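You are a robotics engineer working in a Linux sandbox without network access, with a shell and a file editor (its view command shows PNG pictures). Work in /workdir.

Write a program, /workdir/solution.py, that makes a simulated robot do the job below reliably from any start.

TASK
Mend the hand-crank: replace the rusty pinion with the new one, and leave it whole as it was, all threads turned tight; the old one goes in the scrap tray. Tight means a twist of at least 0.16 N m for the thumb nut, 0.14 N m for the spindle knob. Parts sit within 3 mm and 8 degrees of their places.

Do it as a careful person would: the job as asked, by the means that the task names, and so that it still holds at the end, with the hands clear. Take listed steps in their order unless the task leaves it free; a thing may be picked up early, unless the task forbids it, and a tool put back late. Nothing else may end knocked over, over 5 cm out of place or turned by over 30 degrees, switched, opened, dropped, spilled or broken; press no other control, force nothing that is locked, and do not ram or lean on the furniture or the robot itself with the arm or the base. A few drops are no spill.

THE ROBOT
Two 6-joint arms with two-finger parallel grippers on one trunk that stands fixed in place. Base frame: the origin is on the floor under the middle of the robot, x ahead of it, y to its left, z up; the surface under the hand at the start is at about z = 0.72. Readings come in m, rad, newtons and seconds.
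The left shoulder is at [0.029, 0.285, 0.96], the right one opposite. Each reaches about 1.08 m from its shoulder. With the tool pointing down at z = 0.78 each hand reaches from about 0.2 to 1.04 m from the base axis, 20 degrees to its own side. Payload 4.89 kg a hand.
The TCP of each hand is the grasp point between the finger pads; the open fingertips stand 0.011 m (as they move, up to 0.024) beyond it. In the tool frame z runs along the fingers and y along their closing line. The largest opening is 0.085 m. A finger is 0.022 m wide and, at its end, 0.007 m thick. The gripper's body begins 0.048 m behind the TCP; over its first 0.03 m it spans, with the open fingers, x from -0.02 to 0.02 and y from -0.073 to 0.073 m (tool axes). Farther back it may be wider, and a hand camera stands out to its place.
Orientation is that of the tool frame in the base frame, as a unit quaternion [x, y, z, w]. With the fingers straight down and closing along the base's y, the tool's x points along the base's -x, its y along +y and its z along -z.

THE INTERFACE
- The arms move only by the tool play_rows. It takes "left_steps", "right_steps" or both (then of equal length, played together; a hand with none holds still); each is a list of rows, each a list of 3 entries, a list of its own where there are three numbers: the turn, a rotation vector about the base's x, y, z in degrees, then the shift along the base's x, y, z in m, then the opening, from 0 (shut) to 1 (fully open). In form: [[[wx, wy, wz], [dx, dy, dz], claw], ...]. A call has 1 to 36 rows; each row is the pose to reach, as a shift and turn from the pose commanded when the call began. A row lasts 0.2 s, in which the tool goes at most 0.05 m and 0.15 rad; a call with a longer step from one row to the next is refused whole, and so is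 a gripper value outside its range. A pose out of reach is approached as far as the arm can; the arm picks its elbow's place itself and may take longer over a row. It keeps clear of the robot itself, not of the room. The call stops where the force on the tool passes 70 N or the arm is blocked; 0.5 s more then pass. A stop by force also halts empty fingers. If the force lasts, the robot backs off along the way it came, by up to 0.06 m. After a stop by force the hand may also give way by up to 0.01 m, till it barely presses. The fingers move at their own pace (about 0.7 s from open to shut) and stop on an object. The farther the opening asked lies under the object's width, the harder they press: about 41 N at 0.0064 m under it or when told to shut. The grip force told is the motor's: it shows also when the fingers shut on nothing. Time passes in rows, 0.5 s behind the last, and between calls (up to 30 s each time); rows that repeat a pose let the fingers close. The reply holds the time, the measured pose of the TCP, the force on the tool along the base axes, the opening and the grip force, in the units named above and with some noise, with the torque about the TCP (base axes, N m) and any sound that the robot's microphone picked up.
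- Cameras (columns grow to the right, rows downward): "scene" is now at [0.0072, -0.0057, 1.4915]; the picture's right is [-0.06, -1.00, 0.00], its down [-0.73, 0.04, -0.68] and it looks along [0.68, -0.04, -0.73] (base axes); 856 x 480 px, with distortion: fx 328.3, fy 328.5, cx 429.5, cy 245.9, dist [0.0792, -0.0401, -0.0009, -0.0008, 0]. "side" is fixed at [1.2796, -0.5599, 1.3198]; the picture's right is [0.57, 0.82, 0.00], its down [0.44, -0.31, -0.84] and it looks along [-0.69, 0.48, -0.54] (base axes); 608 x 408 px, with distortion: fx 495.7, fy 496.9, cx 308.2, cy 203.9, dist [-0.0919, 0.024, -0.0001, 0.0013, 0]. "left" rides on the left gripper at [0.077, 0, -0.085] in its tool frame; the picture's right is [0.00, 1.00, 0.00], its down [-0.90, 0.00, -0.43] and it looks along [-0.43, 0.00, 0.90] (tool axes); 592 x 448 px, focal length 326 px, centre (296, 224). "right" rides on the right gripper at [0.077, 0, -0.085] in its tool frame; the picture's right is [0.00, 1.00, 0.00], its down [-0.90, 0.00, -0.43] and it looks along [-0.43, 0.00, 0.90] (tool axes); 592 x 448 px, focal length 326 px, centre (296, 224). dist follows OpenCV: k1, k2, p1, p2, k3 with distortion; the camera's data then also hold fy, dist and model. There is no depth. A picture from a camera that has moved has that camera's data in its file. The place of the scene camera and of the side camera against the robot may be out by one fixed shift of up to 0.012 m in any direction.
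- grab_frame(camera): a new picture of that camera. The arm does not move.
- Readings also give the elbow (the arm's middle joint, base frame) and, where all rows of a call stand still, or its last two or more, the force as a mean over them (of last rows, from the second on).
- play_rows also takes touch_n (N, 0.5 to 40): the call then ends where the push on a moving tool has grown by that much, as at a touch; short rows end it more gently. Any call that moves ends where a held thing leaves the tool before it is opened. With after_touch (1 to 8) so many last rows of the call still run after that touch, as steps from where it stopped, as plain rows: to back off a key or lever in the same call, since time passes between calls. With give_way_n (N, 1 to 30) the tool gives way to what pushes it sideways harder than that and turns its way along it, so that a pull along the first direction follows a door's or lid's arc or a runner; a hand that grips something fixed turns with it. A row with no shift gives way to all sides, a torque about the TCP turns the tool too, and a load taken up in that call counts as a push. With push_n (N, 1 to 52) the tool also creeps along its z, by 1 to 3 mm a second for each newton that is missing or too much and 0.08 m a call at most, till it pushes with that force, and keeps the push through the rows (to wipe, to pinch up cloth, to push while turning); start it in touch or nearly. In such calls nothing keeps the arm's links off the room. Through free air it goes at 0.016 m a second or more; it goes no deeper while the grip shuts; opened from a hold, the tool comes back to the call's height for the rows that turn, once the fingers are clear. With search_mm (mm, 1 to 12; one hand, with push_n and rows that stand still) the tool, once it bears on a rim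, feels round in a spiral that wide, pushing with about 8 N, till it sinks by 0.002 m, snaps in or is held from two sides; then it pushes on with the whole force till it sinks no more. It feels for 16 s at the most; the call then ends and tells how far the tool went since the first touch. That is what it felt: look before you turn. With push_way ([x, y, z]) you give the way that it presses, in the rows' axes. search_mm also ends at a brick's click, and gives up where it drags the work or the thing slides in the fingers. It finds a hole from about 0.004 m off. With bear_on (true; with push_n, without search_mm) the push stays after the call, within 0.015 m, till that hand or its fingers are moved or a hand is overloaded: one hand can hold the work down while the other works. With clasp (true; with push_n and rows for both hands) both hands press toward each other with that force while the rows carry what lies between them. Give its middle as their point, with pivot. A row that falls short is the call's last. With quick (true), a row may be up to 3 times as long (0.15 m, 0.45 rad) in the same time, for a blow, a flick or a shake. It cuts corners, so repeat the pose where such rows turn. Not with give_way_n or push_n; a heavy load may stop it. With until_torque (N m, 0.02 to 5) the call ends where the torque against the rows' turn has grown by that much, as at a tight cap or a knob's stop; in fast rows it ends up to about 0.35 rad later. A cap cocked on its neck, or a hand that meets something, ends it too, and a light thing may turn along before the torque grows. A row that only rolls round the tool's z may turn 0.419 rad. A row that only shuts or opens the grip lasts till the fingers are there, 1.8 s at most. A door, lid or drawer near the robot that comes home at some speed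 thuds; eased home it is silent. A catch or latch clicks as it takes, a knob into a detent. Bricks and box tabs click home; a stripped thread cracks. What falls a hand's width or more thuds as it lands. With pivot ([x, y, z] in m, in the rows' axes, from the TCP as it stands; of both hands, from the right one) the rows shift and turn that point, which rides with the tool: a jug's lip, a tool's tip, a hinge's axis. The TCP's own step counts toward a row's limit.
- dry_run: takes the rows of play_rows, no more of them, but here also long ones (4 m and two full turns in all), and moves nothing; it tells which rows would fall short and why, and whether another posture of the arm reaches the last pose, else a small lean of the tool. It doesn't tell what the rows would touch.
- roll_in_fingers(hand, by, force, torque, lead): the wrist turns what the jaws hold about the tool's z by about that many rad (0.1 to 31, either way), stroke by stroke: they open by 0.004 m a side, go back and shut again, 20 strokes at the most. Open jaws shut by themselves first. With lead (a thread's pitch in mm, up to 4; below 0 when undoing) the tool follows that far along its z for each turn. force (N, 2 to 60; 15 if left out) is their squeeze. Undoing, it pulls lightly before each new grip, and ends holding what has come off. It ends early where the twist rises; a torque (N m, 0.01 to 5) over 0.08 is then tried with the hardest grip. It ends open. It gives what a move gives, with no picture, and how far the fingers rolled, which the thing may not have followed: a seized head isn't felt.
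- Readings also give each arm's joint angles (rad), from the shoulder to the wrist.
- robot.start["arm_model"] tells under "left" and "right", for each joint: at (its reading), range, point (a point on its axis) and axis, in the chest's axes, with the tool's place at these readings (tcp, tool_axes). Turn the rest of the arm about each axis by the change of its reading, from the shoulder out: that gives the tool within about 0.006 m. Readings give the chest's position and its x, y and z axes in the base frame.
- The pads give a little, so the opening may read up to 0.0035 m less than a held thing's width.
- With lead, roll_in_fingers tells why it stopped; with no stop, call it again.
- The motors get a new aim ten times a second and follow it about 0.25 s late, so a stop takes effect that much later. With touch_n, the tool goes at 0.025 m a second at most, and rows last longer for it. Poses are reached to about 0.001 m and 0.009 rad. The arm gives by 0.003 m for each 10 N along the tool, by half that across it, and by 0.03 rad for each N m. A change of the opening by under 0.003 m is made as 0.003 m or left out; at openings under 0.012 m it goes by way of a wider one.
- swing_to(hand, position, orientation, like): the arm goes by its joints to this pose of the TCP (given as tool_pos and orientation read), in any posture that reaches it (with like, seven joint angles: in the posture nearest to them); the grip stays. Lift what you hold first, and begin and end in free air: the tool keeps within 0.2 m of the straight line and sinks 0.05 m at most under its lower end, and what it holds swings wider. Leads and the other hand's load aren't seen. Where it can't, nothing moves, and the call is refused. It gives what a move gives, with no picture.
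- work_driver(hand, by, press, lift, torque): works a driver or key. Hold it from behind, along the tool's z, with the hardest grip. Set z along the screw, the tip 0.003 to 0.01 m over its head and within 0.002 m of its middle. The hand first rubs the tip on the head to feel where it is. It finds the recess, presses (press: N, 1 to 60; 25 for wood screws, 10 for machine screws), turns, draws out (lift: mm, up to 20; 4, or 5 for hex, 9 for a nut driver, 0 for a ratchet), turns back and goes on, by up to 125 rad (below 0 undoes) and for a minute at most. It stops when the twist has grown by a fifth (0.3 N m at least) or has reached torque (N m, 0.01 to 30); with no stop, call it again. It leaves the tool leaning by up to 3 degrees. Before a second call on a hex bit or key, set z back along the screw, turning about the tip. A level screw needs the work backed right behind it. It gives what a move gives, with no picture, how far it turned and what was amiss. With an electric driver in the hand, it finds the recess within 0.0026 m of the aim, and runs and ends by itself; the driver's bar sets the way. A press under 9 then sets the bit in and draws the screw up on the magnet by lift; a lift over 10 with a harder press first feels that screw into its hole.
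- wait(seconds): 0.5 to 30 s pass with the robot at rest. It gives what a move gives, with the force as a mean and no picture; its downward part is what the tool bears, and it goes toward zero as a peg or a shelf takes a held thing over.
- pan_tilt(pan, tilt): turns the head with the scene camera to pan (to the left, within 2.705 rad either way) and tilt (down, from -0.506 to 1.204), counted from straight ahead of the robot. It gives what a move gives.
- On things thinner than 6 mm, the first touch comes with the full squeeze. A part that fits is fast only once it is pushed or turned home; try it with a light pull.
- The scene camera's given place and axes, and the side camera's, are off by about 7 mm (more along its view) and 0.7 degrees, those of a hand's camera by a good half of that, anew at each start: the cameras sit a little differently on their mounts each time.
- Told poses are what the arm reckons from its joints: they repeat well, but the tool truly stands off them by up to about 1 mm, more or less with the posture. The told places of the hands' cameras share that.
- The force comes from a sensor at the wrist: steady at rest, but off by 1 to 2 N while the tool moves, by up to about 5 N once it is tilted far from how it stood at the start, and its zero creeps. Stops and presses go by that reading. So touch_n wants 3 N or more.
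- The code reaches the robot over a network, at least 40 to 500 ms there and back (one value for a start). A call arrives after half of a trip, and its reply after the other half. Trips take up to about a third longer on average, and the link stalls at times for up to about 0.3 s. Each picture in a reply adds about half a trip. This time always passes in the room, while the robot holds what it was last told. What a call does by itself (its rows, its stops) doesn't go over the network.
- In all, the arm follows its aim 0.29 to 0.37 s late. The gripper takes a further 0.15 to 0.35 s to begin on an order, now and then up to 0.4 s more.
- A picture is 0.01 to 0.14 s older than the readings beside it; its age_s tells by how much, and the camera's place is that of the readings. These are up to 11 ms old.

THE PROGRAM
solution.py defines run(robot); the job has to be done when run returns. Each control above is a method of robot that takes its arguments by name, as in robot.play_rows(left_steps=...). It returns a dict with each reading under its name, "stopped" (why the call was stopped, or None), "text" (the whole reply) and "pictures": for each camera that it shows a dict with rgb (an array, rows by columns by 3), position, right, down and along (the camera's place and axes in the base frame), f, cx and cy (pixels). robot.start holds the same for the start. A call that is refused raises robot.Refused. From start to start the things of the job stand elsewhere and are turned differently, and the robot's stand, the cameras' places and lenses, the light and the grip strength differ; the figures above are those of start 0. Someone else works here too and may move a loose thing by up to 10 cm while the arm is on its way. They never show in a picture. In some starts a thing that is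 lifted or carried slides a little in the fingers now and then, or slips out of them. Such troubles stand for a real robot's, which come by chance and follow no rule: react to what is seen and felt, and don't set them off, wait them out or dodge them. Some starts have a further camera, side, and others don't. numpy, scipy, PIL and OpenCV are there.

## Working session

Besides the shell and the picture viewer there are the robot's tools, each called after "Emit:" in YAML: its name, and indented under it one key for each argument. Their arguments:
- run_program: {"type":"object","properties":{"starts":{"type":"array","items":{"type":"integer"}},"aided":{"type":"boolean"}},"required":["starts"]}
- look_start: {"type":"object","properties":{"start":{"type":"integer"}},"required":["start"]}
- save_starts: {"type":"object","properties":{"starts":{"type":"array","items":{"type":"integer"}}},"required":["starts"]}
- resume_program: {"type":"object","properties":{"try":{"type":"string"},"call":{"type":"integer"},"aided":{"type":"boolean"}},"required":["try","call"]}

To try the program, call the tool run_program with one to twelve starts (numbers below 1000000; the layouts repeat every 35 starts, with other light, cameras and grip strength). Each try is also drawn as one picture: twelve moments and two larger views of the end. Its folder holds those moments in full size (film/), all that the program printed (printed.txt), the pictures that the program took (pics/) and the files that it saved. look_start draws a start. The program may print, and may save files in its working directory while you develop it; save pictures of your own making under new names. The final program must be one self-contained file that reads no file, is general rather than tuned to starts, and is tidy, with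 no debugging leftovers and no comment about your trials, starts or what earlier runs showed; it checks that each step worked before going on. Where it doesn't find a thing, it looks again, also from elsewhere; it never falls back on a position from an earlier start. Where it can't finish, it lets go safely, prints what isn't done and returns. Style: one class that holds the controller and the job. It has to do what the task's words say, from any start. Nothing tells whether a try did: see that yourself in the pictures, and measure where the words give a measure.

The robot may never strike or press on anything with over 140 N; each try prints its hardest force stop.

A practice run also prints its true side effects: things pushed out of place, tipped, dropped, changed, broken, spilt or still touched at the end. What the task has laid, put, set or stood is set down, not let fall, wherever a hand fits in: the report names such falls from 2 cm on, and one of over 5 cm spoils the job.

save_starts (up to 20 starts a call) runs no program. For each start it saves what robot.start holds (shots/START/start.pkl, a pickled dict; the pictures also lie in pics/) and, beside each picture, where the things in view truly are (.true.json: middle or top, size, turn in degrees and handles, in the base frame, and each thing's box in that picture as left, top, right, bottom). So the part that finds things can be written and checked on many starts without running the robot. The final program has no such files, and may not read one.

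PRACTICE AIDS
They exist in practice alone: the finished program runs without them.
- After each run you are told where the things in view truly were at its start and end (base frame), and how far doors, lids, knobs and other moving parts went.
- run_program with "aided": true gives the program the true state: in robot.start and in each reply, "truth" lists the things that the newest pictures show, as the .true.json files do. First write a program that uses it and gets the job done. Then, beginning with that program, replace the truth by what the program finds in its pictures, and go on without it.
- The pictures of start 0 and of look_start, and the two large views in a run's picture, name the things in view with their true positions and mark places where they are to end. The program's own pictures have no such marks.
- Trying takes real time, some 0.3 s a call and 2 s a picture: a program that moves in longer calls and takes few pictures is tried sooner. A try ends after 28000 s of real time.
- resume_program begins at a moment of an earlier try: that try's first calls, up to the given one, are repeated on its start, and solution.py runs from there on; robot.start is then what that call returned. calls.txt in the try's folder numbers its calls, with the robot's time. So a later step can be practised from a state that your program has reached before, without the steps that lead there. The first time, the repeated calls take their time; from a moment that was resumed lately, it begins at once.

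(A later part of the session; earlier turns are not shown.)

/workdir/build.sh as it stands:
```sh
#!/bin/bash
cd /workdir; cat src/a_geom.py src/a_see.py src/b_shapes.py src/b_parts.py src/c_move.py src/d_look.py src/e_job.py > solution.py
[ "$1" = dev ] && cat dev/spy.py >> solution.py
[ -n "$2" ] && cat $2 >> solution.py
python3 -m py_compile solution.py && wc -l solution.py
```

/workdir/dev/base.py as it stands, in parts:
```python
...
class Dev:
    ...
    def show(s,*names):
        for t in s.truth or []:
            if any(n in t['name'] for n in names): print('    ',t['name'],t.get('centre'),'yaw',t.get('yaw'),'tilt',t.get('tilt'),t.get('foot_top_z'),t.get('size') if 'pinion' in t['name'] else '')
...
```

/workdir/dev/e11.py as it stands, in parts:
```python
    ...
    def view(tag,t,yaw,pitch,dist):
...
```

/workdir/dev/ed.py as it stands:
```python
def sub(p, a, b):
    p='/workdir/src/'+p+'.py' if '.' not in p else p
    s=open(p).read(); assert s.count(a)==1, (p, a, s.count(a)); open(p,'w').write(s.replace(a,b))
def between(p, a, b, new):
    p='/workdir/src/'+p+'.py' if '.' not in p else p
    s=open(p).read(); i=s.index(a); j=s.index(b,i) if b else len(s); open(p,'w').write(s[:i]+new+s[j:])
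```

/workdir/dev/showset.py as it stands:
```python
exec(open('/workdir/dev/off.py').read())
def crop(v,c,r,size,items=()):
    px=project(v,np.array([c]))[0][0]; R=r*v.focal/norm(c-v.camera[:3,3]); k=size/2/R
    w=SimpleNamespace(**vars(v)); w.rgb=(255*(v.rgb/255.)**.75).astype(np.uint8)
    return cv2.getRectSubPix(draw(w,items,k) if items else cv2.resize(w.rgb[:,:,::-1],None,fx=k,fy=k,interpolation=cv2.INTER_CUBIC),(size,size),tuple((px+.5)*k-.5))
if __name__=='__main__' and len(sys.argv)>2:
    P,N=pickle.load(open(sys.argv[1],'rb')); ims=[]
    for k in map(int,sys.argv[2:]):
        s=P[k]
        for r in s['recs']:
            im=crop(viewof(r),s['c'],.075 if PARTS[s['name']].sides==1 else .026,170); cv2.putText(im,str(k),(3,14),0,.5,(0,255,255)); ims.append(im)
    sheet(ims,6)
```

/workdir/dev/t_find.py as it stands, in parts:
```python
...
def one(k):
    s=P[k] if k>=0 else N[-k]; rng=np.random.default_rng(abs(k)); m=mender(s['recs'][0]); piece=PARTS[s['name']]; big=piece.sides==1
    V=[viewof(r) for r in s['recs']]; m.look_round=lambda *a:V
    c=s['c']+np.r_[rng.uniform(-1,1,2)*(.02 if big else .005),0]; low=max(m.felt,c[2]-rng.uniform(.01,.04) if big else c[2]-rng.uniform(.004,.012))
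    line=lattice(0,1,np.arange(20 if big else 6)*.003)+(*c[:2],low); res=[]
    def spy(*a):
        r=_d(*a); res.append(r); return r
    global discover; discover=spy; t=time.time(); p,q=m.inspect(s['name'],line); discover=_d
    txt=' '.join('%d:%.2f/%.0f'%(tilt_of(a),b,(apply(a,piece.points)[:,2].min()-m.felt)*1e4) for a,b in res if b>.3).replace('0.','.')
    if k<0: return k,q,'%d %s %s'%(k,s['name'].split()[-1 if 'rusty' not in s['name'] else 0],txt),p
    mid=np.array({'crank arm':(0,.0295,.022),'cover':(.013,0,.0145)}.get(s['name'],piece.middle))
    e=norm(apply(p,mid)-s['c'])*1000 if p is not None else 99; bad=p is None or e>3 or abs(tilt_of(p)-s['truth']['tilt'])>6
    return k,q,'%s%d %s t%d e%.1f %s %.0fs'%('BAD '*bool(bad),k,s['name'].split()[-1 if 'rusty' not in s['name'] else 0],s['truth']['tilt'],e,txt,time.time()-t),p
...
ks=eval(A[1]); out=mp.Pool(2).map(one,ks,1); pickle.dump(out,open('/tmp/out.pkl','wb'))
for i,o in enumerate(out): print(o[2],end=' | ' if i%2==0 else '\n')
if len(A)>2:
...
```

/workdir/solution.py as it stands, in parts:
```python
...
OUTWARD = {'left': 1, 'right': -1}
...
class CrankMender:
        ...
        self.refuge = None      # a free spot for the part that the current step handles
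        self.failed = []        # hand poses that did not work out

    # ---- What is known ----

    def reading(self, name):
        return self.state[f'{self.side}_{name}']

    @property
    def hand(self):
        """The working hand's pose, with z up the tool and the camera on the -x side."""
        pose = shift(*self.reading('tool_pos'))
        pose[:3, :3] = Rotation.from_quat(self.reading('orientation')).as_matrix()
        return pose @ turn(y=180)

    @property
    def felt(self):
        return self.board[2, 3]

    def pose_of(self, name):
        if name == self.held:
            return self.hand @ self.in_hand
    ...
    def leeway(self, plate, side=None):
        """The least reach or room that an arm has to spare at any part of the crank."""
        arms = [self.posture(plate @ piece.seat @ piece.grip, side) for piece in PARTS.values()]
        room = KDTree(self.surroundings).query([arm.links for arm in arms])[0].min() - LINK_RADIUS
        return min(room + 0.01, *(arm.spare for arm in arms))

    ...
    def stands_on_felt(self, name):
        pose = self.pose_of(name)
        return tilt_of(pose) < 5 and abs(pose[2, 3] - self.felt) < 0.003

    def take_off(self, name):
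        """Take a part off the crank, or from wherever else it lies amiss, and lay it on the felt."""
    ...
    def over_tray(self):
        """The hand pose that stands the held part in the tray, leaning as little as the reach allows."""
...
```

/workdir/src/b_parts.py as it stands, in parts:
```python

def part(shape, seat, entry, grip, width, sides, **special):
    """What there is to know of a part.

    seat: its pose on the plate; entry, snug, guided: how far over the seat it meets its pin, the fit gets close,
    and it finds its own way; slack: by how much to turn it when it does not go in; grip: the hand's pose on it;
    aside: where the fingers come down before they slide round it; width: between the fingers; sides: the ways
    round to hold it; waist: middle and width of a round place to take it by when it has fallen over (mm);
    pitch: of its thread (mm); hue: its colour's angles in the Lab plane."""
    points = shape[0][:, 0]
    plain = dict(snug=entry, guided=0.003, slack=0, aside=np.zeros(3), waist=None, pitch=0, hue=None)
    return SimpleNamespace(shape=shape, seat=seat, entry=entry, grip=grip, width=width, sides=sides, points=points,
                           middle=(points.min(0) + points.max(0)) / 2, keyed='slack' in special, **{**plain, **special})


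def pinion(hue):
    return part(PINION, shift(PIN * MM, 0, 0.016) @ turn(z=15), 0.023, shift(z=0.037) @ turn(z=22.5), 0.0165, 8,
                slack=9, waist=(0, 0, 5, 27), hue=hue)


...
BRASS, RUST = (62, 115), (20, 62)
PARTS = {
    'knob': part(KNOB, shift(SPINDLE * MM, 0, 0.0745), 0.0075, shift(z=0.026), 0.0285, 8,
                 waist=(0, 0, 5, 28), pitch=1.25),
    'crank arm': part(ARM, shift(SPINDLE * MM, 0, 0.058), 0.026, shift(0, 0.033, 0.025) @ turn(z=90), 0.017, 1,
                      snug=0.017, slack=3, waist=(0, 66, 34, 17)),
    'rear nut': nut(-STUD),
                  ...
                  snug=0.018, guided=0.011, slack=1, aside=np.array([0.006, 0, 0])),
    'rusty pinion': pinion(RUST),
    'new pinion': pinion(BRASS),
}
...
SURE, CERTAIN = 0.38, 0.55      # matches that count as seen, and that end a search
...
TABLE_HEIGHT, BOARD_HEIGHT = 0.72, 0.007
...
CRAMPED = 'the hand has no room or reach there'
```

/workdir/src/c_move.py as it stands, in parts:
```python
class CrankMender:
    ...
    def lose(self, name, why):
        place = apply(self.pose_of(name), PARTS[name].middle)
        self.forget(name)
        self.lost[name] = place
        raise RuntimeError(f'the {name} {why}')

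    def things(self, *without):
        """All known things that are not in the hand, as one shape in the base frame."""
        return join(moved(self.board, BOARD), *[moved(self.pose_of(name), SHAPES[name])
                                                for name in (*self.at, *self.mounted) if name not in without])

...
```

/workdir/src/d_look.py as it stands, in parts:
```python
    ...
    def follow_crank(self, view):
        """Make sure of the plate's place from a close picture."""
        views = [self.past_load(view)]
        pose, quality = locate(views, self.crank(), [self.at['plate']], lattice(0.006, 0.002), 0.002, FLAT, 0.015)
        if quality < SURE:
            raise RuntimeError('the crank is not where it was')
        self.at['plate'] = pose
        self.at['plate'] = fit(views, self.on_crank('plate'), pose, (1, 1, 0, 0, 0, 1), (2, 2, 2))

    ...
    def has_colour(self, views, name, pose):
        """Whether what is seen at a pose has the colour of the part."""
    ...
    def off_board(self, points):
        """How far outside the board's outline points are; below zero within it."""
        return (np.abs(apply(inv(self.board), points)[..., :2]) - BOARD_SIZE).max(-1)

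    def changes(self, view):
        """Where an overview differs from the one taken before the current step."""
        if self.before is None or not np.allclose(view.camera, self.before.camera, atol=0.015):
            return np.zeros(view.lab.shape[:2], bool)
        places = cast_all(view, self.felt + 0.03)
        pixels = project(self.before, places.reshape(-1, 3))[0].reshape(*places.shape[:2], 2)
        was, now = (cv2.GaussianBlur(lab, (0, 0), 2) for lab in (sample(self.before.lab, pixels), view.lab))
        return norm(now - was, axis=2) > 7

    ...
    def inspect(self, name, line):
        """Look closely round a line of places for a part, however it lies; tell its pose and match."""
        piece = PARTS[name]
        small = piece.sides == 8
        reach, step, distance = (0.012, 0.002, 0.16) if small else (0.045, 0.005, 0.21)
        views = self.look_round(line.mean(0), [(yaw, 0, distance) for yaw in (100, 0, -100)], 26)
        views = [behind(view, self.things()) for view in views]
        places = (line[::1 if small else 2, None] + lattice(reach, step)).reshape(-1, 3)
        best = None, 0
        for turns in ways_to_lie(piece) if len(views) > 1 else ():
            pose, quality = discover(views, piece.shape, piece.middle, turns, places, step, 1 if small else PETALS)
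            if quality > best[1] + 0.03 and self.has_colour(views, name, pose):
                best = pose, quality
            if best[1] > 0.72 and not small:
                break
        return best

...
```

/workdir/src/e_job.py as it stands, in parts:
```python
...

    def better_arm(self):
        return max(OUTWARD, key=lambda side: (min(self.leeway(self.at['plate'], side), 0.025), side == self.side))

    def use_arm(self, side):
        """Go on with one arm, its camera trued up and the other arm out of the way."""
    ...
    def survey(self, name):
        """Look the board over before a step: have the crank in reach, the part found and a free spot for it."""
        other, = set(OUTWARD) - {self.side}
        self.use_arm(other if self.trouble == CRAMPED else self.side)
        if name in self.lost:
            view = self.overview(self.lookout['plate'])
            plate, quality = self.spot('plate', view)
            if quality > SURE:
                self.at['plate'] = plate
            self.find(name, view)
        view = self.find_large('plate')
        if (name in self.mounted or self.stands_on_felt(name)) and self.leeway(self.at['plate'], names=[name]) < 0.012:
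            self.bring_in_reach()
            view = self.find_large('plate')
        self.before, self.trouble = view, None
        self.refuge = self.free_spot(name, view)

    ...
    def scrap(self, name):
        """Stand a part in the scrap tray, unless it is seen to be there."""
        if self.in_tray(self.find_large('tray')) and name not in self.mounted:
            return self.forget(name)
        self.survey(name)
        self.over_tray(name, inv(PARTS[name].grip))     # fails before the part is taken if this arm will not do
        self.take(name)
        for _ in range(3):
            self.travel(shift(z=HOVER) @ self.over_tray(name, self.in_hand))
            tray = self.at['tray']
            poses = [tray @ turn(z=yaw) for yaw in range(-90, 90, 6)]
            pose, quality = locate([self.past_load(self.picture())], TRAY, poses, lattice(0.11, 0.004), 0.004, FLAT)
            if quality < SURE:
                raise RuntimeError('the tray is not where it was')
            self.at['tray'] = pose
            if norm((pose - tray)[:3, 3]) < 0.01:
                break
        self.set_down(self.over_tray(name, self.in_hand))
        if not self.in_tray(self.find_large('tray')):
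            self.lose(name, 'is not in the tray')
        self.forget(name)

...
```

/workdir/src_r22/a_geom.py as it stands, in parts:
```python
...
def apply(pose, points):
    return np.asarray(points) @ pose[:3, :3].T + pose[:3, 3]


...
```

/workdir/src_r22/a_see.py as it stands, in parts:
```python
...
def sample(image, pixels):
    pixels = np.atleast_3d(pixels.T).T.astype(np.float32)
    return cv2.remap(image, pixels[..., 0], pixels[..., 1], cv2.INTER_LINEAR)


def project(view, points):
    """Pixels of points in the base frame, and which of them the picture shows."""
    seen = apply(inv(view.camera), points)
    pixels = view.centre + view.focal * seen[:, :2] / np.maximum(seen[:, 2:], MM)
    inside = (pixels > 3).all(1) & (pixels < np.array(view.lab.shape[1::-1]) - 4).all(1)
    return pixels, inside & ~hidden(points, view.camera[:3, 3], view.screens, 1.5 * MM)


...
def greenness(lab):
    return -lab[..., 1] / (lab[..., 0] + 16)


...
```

```bash
cd /workdir && cat > /tmp/e.py <<'E'
exec(open('/workdir/dev/ed.py').read())
sub('b_parts',"pitch: of its thread (mm); hue: its colour's angles in the Lab plane.","pitch: of its thread (mm); hue: its colour's angles in the Lab plane; contrast: how well its edges show.")
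sub('b_parts',"def part(shape, seat, entry, grip, width, sides, **special):","def part(shape, seat, entry, grip, width, sides, **special):")
sub('b_parts',"pitch=0, hue=None)","pitch=0, hue=None, contrast=1.2)")
sub('b_parts',"def pinion(hue):","def pinion(hue, contrast):")
sub('b_parts',"waist=(0, 0, 5, 27), hue=hue)","waist=(0, 0, 5, 27), hue=hue, contrast=contrast)")
sub('b_parts',"waist=(0, 0, 5, 28), pitch=1.25)","waist=(0, 0, 5, 28), pitch=1.25, contrast=0.85)")
sub('b_parts',"pinion(RUST)","pinion(RUST, 0.65)")
sub('b_parts',"pinion(BRASS)","pinion(BRASS, 1.0)")
sub('d_look',"""        if quality < SURE:
            self.lose(name, 'is not where it was')""","""        if quality < SURE * piece.contrast:
            self.lose(name, 'is not where it was')""")
sub('d_look','''    def changes(self, view):''','''    def can_rest(self, name, pose):
        """Whether a part at a pose would bear on the felt, the table or a known thing, and be sunk in none."""
        points = apply(pose, PARTS[name].points)
        gaps = [points[:, 2] - self.felt + BOARD_HEIGHT * (self.off_board(points) > -0.002)]
        gaps += [(points @ planes[:, :3].T + planes[:, 3]).max(1) for planes in self.things()[1]]
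        return -0.002 < np.min(gaps) < 0.003

    def changes(self, view):''')
sub('d_look',"""            if quality > best[1] + 0.03 and self.has_colour(views, name, pose):
                best = pose, quality
            if best[1] > 0.72 and not small:""","""            quality *= (1 if self.can_rest(name, pose) else 0.7) / piece.contrast
            if quality > best[1] + 0.03 and self.has_colour(views, name, pose):
                best = pose, quality
            if best[1] > 0.6 and not small:""")
sub('dev/t_find.py',"""    if k<0: return k,q,'%d %s %s'%(k,""","""    if p is not None:
        pts=apply(p,(piece.points+piece.middle)/2); L=np.vstack([sample(v.lab,project(v,pts)[0])[0] for v in V]); L0=np.median([np.median(v.lab[...,0][greenness(v.lab)>.15]) for v in V])
        txt='=%.2f L%.0f/%.0f ab%.0f,%.0f '%(q,np.median(L[:,0]),L0,*L.mean(0)[1:])+txt
    if k<0: return k,q,'%d %s %s'%(k,""")
sub('dev/t_find.py',"for i,o in enumerate(out): print","for i,o in enumerate([o for o in out if o[0]>=0 or o[1]>.3]): print")
E
python3 /tmp/e.py && time python3 dev/t_find.py data/set22.pkl "range(92)"
```

```text
0 pinion t0 e0.6 =0.64 L31/31 ab10,27 0:.64/-3 0:.64/-3 6s | 1 cover t0 e0.3 =0.71 L20/34 ab5,11 0:.85/160 3s
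2 knob t0 e0.7 =0.48 L9/31 ab2,3 3:.41/820 171:.33/755 114:.36/699 3:.42/822 2s | 3 nut t180 e0.5 =0.60 L34/32 ab11,29 0:.80/-32 179:.71/-3 73:.49/-67 4:.80/-29 2s
4 arm t25 e1.1 =0.52 L33/33 ab5,9 10:.32/182 173:.32/432 84:.31/343 25:.63/401 23s | 5 arm t0 e1.0 =0.64 L32/34 ab3,9 0:.76/-1 2s
6 pinion t0 e1.7 =0.58 L38/33 ab10,34 0:.58/2 0:.57/2 6s | 7 pinion t0 e0.7 =0.63 L32/32 ab8,26 0:.63/-1 0:.63/-1 6s
8 knob t0 e0.7 =0.51 L11/33 ab1,1 1:.43/107 165:.34/38 0:.44/108 3s | 9 nut t0 e0.7 =0.72 L43/30 ab9,34 0:.87/-4 178:.55/25 77:.46/-55 0:.87/-4 3s
10 arm t86 e1.1 =0.56 L22/35 ab-4,5 86:.67/3 22s | 11 arm t86 e0.7 =0.53 L20/36 ab-4,5 86:.63/-1 23s
12 arm t0 e0.6 =0.65 L36/36 ab1,5 0:.78/-5 2s | 13 cover t7 e0.4 =0.71 L22/35 ab3,9 6:.85/273 3s
14 pinion t110 e0.8 =0.59 L33/31 ab9,32 110:.59/-4 6s | 15 rusty t0 e1.0 =0.72 L24/32 ab10,10 0:.47/158 0:.47/158 6s
16 pinion t0 e1.1 =0.66 L36/36 ab7,30 0:.66/-1 0:.66/-1 6s | 17 knob t0 e1.1 =0.50 L10/34 ab1,2 2:.43/448 178:.38/407 65:.38/365 3:.42/445 3s
18 nut t0 e0.6 =0.73 L52/31 ab7,40 0:.87/108 178:.59/135 75:.48/63 0:.88/108 3s | 19 arm t33 e1.4 =0.54 L39/33 ab1,9 12:.34/550 33:.65/328 24s
20 cover t6 e1.2 =0.71 L23/34 ab2,12 5:.85/261 3s | 21 pinion t0 e1.2 =0.66 L37/31 ab8,31 0:.66/262 0:.67/260 6s
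22 rusty t95 e1.3 =0.55 L20/32 ab12,13 95:.51/73 7s | 23 pinion t0 e0.4 =0.68 L36/42 ab8,30 0:.68/-0 0:.67/-0 6s
24 nut t90 e1.0 =0.50 L42/39 ab8,38 10:.32/-3 172:.33/39 91:.60/-8 30:.38/2 2s | 25 nut t0 e0.6 =0.73 L49/37 ab7,39 0:.87/-2 178:.58/25 91:.48/-51 0:.87/-2 3s
26 knob t0 e0.5 =0.47 L13/42 ab1,3 0:.40/824 174:.31/768 76:.31/756 3:.42/816 3s | 27 knob t90 e0.9 =0.66 L10/37 ab0,2 161:.32/3 89:.56/-6 22:.32/-6 3s
28 nut t0 e0.7 =0.73 L53/40 ab6,42 0:.88/509 178:.58/535 70:.50/465 0:.88/509 2s | 29 arm t86 e0.4 =0.53 L29/40 ab-6,9 86:.64/-2 25s
30 arm t0 e1.4 =0.68 L59/40 ab-0,7 0:.81/-6 2s | 31 cover t164 e1.8 =0.50 L10/42 ab1,3 165:.61/-3 35s
32 pinion t0 e1.4 =0.66 L31/35 ab8,27 0:.66/3 0:.66/2 6s | 33 knob t0 e1.3 =0.63 L10/36 ab1,4 1:.54/110 173:.41/54 66:.43/23 1:.54/109 3s
34 nut t0 e0.6 =0.73 L50/37 ab7,40 0:.87/450 179:.58/477 74:.46/398 0:.88/450 3s | 35 arm t38 e1.0 =0.59 L33/40 ab2,7 6:.37/162 168:.41/-36 38:.71/117 23s
36 arm t0 e0.5 =0.67 L59/38 ab0,9 0:.81/-3 2s | 37 cover t37 e0.7 =0.69 L11/40 ab2,10 170:.43/132 110:.38/-474 36:.83/109 35s
38 pinion t0 e1.1 =0.61 L38/38 ab9,32 0:.61/-70 0:.61/-70 7s | 39 rusty t0 e1.2 =0.74 L26/37 ab11,13 0:.48/159 0:.48/160 7s
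40 pinion t0 e1.1 =0.65 L33/31 ab8,26 0:.65/2 0:.66/2 6s | 41 knob t0 e1.1 =0.42 L11/30 ab1,1 3:.36/441 114:.31/423 3:.36/442 3s
42 nut t0 e0.8 =0.68 L32/30 ab9,31 0:.82/510 177:.52/536 68:.46/468 0:.82/510 3s | 43 arm t27 e1.0 =0.50 L37/31 ab2,7 15:.40/522 178:.32/414 25:.60/391 24s
44 arm t0 e0.6 =0.63 L35/31 ab2,6 0:.76/-2 2s | 45 cover t30 e1.1 =0.68 L15/29 ab3,9 12:.40/109 173:.52/27 103:.44/-770 29:.82/3 33s
46 pinion t110 e0.9 =0.58 L29/29 ab11,31 108:.58/-1 6s | 47 rusty t110 e1.6 =0.64 L18/29 ab12,11 110:.41/110 5s
48 pinion t0 e2.0 =0.67 L45/43 ab11,37 0:.67/8 0:.67/8 6s | 49 knob t0 e0.6 =0.53 L14/47 ab2,6 2:.45/820 179:.37/770 87:.32/780 2:.46/818 2s
50 nut t0 e1.2 =0.76 L54/42 ab9,45 0:.91/7 179:.60/34 82:.54/-20 0:.91/7 2s | 51 arm t36 e1.6 =0.54 L37/44 ab3,11 13:.33/-107 171:.30/129 36:.65/9 23s
52 cover t0 e0.6 =0.67 L35/46 ab5,16 0:.80/164 2s | 53 pinion t0 e1.6 =0.60 L45/47 ab12,38 0:.60/264 0:.60/264 5s
54 rusty t110 e2.2 =0.79 L31/41 ab20,21 110:.51/6 5s | 55 pinion t0 e0.7 =0.67 L56/58 ab12,46 0:.67/1 0:.67/1 6s
56 knob t0 e0.2 =0.77 L19/54 ab1,3 1:.65/-2 172:.55/-57 64:.59/-88 1:.65/-2 2s | 57 knob t0 e0.1 =0.79 L22/54 ab1,4 1:.67/-1 156:.59/-78 68:.56/-93 2:.68/-4 3s
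58 knob t90 e0.9 =0.62 L18/50 ab0,3 11:.32/50 177:.35/-5 88:.53/-7 36:.35/-5 2s | 59 knob t0 e0.6 =0.78 L20/54 ab1,4 1:.66/1 161:.58/-65 67:.52/-93 1:.66/1 3s
60 nut t0 e0.4 =0.76 L75/51 ab7,54 0:.92/515 179:.60/544 88:.52/469 0:.92/515 2s | BAD 61 arm t45 e38.0 =0.28 L47/53 ab-3,14 10:.47/-146 167:.33/-68 94:.31/-259 27:.42/-262 23s
62 pinion t109 e0.4 =0.57 L52/51 ab10,43 108:.57/2 6s | 63 pinion t0 e0.6 =0.68 L42/48 ab12,35 0:.68/1 0:.68/1 6s
64 knob t0 e0.3 =0.49 L14/44 ab1,4 0:.39/452 178:.33/403 3:.42/443 3s | 65 nut t0 e0.5 =0.70 L56/42 ab11,43 1:.84/509 178:.55/537 78:.49/458 1:.85/509 2s
66 arm t86 e0.6 =0.57 L27/46 ab-5,10 86:.68/4 23s | 67 arm t0 e0.6 =0.67 L50/47 ab2,10 0:.80/-2 2s
68 pinion t0 e1.0 =0.68 L37/37 ab6,30 0:.68/3 0:.68/2 6s | 69 knob t0 e0.4 =0.52 L12/38 ab0,2 1:.44/448 179:.36/404 119:.33/407 1:.44/447 3s
70 nut t0 e0.7 =0.75 L47/33 ab6,37 0:.90/511 179:.57/540 81:.48/454 0:.90/511 3s | 71 arm t174 e0.7 =0.56 L65/36 ab-0,10 8:.40/379 173:.67/136 25:.42/316 24s
72 cover t18 e0.6 =0.68 L13/37 ab2,12 12:.59/29 175:.54/4 116:.45/-450 18:.82/2 36s | 73 pinion t28 e1.2 =0.62 L26/30 ab6,27 22:.35/-76 27:.62/-74 6s
74 pinion t0 e1.7 =0.68 L38/42 ab9,33 0:.68/1 0:.68/1 4s | 75 nut t0 e1.7 =0.74 L67/45 ab8,49 1:.88/2 178:.56/30 83:.56/-50 1:.89/2 2s
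76 pinion t0 e1.3 =0.68 L35/38 ab8,30 0:.68/5 0:.68/5 7s | 77 pinion t0 e0.7 =0.63 L37/32 ab9,30 0:.63/-2 0:.63/-2 6s
78 pinion t0 e1.5 =0.67 L34/36 ab9,30 0:.67/4 0:.67/4 7s | 79 nut t0 e0.8 =0.74 L43/37 ab10,40 0:.89/1 179:.59/29 89:.50/-1 0:.89/1 3s
80 pinion t0 e1.8 =0.67 L35/36 ab10,33 0:.67/1 0:.67/0 6s | 81 pinion t0 e1.8 =0.65 L44/47 ab9,35 0:.65/2 0:.65/1 7s
82 pinion t0 e1.0 =0.64 L37/39 ab7,29 0:.64/-0 0:.64/-0 6s | 83 pinion t28 e0.6 =0.59 L30/29 ab9,31 21:.34/-72 26:.59/-70 7s
84 pinion t0 e1.0 =0.63 L35/38 ab9,29 0:.63/-0 0:.63/-0 6s | 85 pinion t0 e0.9 =0.62 L35/42 ab7,28 0:.62/1 0:.62/1 7s
86 nut t0 e0.2 =0.75 L52/43 ab7,40 0:.90/1 178:.59/28 87:.54/-7 0:.90/1 3s | 87 pinion t0 e1.0 =0.61 L29/27 ab7,25 0:.61/1 116:.33/107 0:.61/1 6s
88 pinion t31 e0.3 =0.63 L33/40 ab7,32 30:.63/-69 7s | 89 nut t180 e0.3 =0.63 L46/39 ab5,30 1:.86/-32 178:.76/-4 85:.55/-44 1:.86/-32 2s
90 nut t90 e0.5 =0.62 L40/38 ab4,35 5:.33/4 158:.37/39 90:.74/-1 27:.37/-1 2s | 91 nut t0 e0.3 =0.73 L46/35 ab6,38 1:.88/-2 177:.59/23 89:.49/-7 1:.88/-2 2s
real	6m1.676s
user	11m29.672s
sys	0m1.360s
```

```bash
cd /workdir && time python3 dev/t_find.py data/set22.pkl "[-k for k in range(1,231)]"
```

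```text
Still running in the background as job /tmp/bash_jobs.1000/429bf3abfeb6 (pid 6220).
```

```bash
cat /tmp/bash_jobs.1000/429bf3abfeb6/stdout | cut -c1-260; cat /tmp/bash_jobs.1000/429bf3abfeb6/stderr | tail -4; cat /workdir/dev/mkset.py
```

```text
-3 knob =0.61 L22/32 ab4,7 8:.60/425 155:.74/347 107:.45/440 38:.59/338 | -20 knob =0.33 L13/33 ab2,7 20:.40/621 163:.36/663 92:.33/698 24:.41/622
-51 knob =0.45 L23/32 ab2,13 19:.42/645 169:.32/702 84:.38/612 25:.44/628 | -84 cover =0.32 L47/39 ab2,6 172:.56/-170
-85 cover =0.34 L62/41 ab2,6 171:.59/-142 93:.30/-586 | -86 cover =0.32 L54/39 ab2,6 171:.55/-150 104:.36/-768
-89 cover =0.35 L53/42 ab2,5 174:.60/-221 | -90 knob =0.38 L26/39 ab3,14 111:.40/427 24:.46/290
-91 knob =0.33 L20/36 ab3,12 82:.31/309 32:.40/282 | -93 knob =0.37 L57/37 ab1,17 21:.32/149
-94 knob =0.53 L22/37 ab2,9 19:.45/648 172:.36/623 19:.45/648 | -104 knob =0.49 L18/29 ab3,8 20:.42/650 154:.39/629 78:.38/603 23:.42/608
-108 knob =0.33 L20/26 ab1,1 86:.40/-16 | -111 arm =0.31 L27/31 ab3,7 6:.35/328 7:.53/354
-135 knob =0.45 L26/46 ab4,9 6:.42/370 22:.55/375 | -141 knob =0.37 L43/42 ab-11,18 94:.32/-11
-145 arm =0.31 L39/47 ab1,10 30:.37/306 | -173 knob =0.32 L43/56 ab-1,7 28:.39/-36
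-176 knob =0.48 L47/53 ab3,19 19:.41/672 174:.37/633 85:.39/603 22:.44/635 | -188 knob =0.38 L21/44 ab5,15 17:.37/301 108:.39/421 30:.46/295
-191 knob =0.47 L27/46 ab4,14 2:.38/680 164:.43/620 109:.40/653 43:.43/595 | -197 nut =0.36 L76/45 ab4,21 25:.47/210 165:.49/220 102:.35/238 37:.61/210
-207 knob =0.43 L22/38 ab1,9 20:.31/663 108:.34/562 23:.36/636 | -209 nut =0.30 L13/36 ab2,10 78:.51/314 56:.44/335
-216 arm =0.59 L41/39 ab1,4 12:.35/310 174:.71/128 17:.31/303 | 

real	20m6.754s
user	38m2.248s
sys	0m2.347s
import sys; DIRS=sys.argv[2:]; OUT=sys.argv[1]; sys.argv=sys.argv[:1]
exec(open('/workdir/dev/episodes.py').read())
S=[]
for d in DIRS:
    R=loadrun(d); L=open(d+'/log.txt').read().split('\n'); pics=[]; name=None; cur=None
    for l in L:
        if l.startswith('STEP'): w=l.split(None,2); name=w[2] if len(w)>2 else 'cover' if 'trial' in l else 'new pinion'
        if 'PIC' in l:
            i=int(l.split()[1]); pics=(pics if cur is None else [])+[i] if 'look_round' in l else []; cur=None
        if 'locate inspect' in l:
            g=re.search(r'\((\S+) (\S+) (\S+) y(\S+) t(\S+)\) q=(\S+)',l); x=list(map(float,g.groups()))
            if cur is None:
                pics=pics[-3:]; t=next((t for t in (lost_truth(R[i],name) for i in pics) if t),None)
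                cur=dict(d=d,name=name,pics=pics,truth=t,res=[],recs=[{k:v for k,v in R[i].items() if k!='truth'} for i in pics]); S.append(cur)
            cur['res'].append(x)
for s in S:
    big=PARTS[s['name']].sides==1; s['at']=np.array(s['res'][0][:3])*MM+PARTS[s['name']].middle*(0,0,1)
    if big: s['at']=apply(shift(*np.array(s['res'][0][:3])*MM)@turn(z=s['res'][0][3]),PARTS[s['name']].middle)
    s['pos']=bool(s['truth']) and norm(s['at'][:2]-s['truth']['centre'][:2])<(.05 if big else .02) and abs(s['at'][2]-s['truth']['centre'][2])<(.05 if big else .025)
P=[];N=[]
for s in S:
    Q=P if s['pos'] else N; c=np.array(s['truth']['centre']) if s['pos'] else s['at']; s['c']=c
    if not any(o['d']==s['d'] and o['name']==s['name'] and norm(o['c']-c)<(.004 if s['pos'] else .02) for o in Q): Q.append(s)
pickle.dump((P,N),open(OUT,'wb')); print(len(P),len(N))
for k,s in enumerate(P): print(k,s['d'].split('/')[-1],s['name'].split()[-1],s['pics'][0],len(s['pics']),'t%d'%s['truth']['tilt'],' '.join('%d:%.2f'%(x[4],x[5]) for x in s['res']),end=' | ' if k%2==0 else '\n')
```

```bash
cd /workdir && cat > /tmp/e.py <<'E'
exec(open('/workdir/dev/ed.py').read())
between('d_look','    def has_colour(self, views, name, pose):','    def off_board','''    def has_colour(self, views, name, pose):
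        """Whether what is seen at a pose has the colour of the part: its hue, or the knob's black."""
        piece = PARTS[name]
        points = apply(pose, (piece.points + piece.middle) / 2)
        colours = np.vstack([sample(view.lab, project(view, points)[0])[0] for view in views])
        if name == 'knob':
            lab = np.vstack([view.lab[::4, ::4] for view in views])
            felt = lab[greenness(lab) >= min(np.percentile(greenness(lab), 90), 0.15)]
            return np.median(colours[:, 0]) + 16 < 0.65 * (np.median(felt[:, 0]) + 16)
        light, red, yellow = colours.mean(0)
        return not piece.hue or (np.hypot(red, yellow) > 0.15 * (light + 16)
                                 and piece.hue[0] < np.degrees(np.arctan2(yellow, red)) < piece.hue[1])

''')
E
python3 /tmp/e.py && python3 dev/t_find.py data/set22.pkl "[2,8,17,26,27,33,41,49,56,57,58,59,64,69,-3,-20,-51,-90,-94,-104,-135,-176,-188,-191,-207]" | cut -c1-200;  python3 dev/t_find.py data/set22.pkl "[61,-188]" show
```

```text
2 knob t0 e0.7 =0.48 L9/31 ab2,3 3:.41/820 171:.33/755 114:.36/699 3:.42/822 2s | 8 knob t0 e0.7 =0.51 L11/33 ab1,1 1:.43/107 165:.34/38 0:.44/108 2s
17 knob t0 e1.1 =0.50 L10/34 ab1,2 2:.43/448 178:.38/407 65:.38/365 3:.42/445 2s | 26 knob t0 e0.5 =0.47 L13/42 ab1,3 0:.40/824 174:.31/768 76:.31/756 3:.42/816 2s
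27 knob t90 e0.9 =0.66 L10/37 ab0,2 161:.32/3 89:.56/-6 22:.32/-6 2s | 33 knob t0 e1.3 =0.63 L10/36 ab1,4 1:.54/110 173:.41/54 66:.43/23 1:.54/109 2s
41 knob t0 e1.1 =0.42 L11/30 ab1,1 3:.36/441 114:.31/423 3:.36/442 2s | 49 knob t0 e0.6 =0.53 L14/47 ab2,6 2:.45/820 179:.37/770 87:.32/780 2:.46/818 2s
56 knob t0 e0.2 =0.77 L19/54 ab1,3 1:.65/-2 172:.55/-57 64:.59/-88 1:.65/-2 2s | 57 knob t0 e0.1 =0.79 L22/54 ab1,4 1:.67/-1 156:.59/-78 68:.56/-93 2:.68/-4 2s
58 knob t90 e0.9 =0.62 L18/50 ab0,3 11:.32/50 177:.35/-5 88:.53/-7 36:.35/-5 3s | 59 knob t0 e0.6 =0.78 L20/54 ab1,4 1:.66/1 161:.58/-65 67:.52/-93 1:.66/1 2s
64 knob t0 e0.3 =0.49 L14/44 ab1,4 0:.39/452 178:.33/403 3:.42/443 3s | 69 knob t0 e0.4 =0.52 L12/38 ab0,2 1:.44/448 179:.36/404 119:.33/407 1:.44/447 2s
-20 knob =0.33 L13/33 ab2,7 20:.40/621 163:.36/663 92:.33/698 24:.41/622 | -188 knob =0.38 L21/44 ab5,15 17:.37/301 108:.39/421 30:.46/295
-191 knob =0.35 L14/46 ab3,11 2:.38/680 164:.43/620 109:.40/653 43:.43/595 | 
BAD 61 arm t45 e38.0 =0.28 L47/53 ab-3,14 10:.47/-146 167:.33/-68 94:.31/-259 27:.42/-262 19s | -188 knob =0.38 L21/44 ab5,15 17:.37/301 108:.39/421 30:.46/295
```

View /workdir/m0.png

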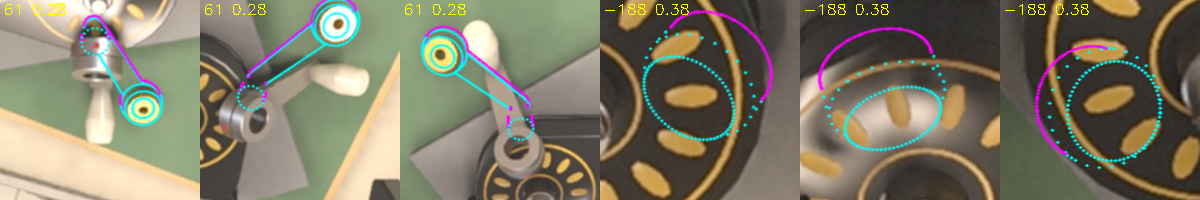

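```bash
cd /workdir && cat > /tmp/e.py <<'E'
exec(open('/workdir/dev/ed.py').read())
sub('c_move','''    @property
    def felt(self):''','''    @property
    def other_side(self):
        return 'left' if self.side == 'right' else 'right'

    @property
    def felt(self):''')
sub('e_job','''        other, = set(OUTWARD) - {self.side}
        self.use_arm(other if self.trouble == CRAMPED else self.side)''','''        self.use_arm(self.other_side if self.trouble == CRAMPED else self.side)''')
sub('e_job','''        if (name in self.mounted or self.stands_on_felt(name)) and self.leeway(self.at['plate'], names=[name]) < 0.012:
''','''        at_crank = name in self.mounted or (name != 'rusty pinion' and self.stands_on_felt(name))
        if at_crank and not self.reaches_seat(name, self.side):
''')
sub('e_job','''    def better_arm(self):''','''    def reaches_seat(self, name, side):
        return self.leeway(self.at['plate'], side, [name]) > 0.012

    def better_arm(self):''')
sub('e_job','''        self.over_tray(name, inv(PARTS[name].grip))     # fails before the part is taken if this arm will not do
''','''        try:
            self.over_tray(name, inv(PARTS[name].grip))
        except RuntimeError:
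            # The other arm has to do it, by way of the felt if the crank is too far for that one.
            if not self.reaches_seat(name, self.other_side):
                self.take_off(name)
            raise
''')
E
python3 /tmp/e.py && ./build.sh dev && python3 -m pyflakes solution.py 2>&1 | head; cp -r src src_r23
```

```text
1527 solution.py
python3.13: No module named pyflakes
```

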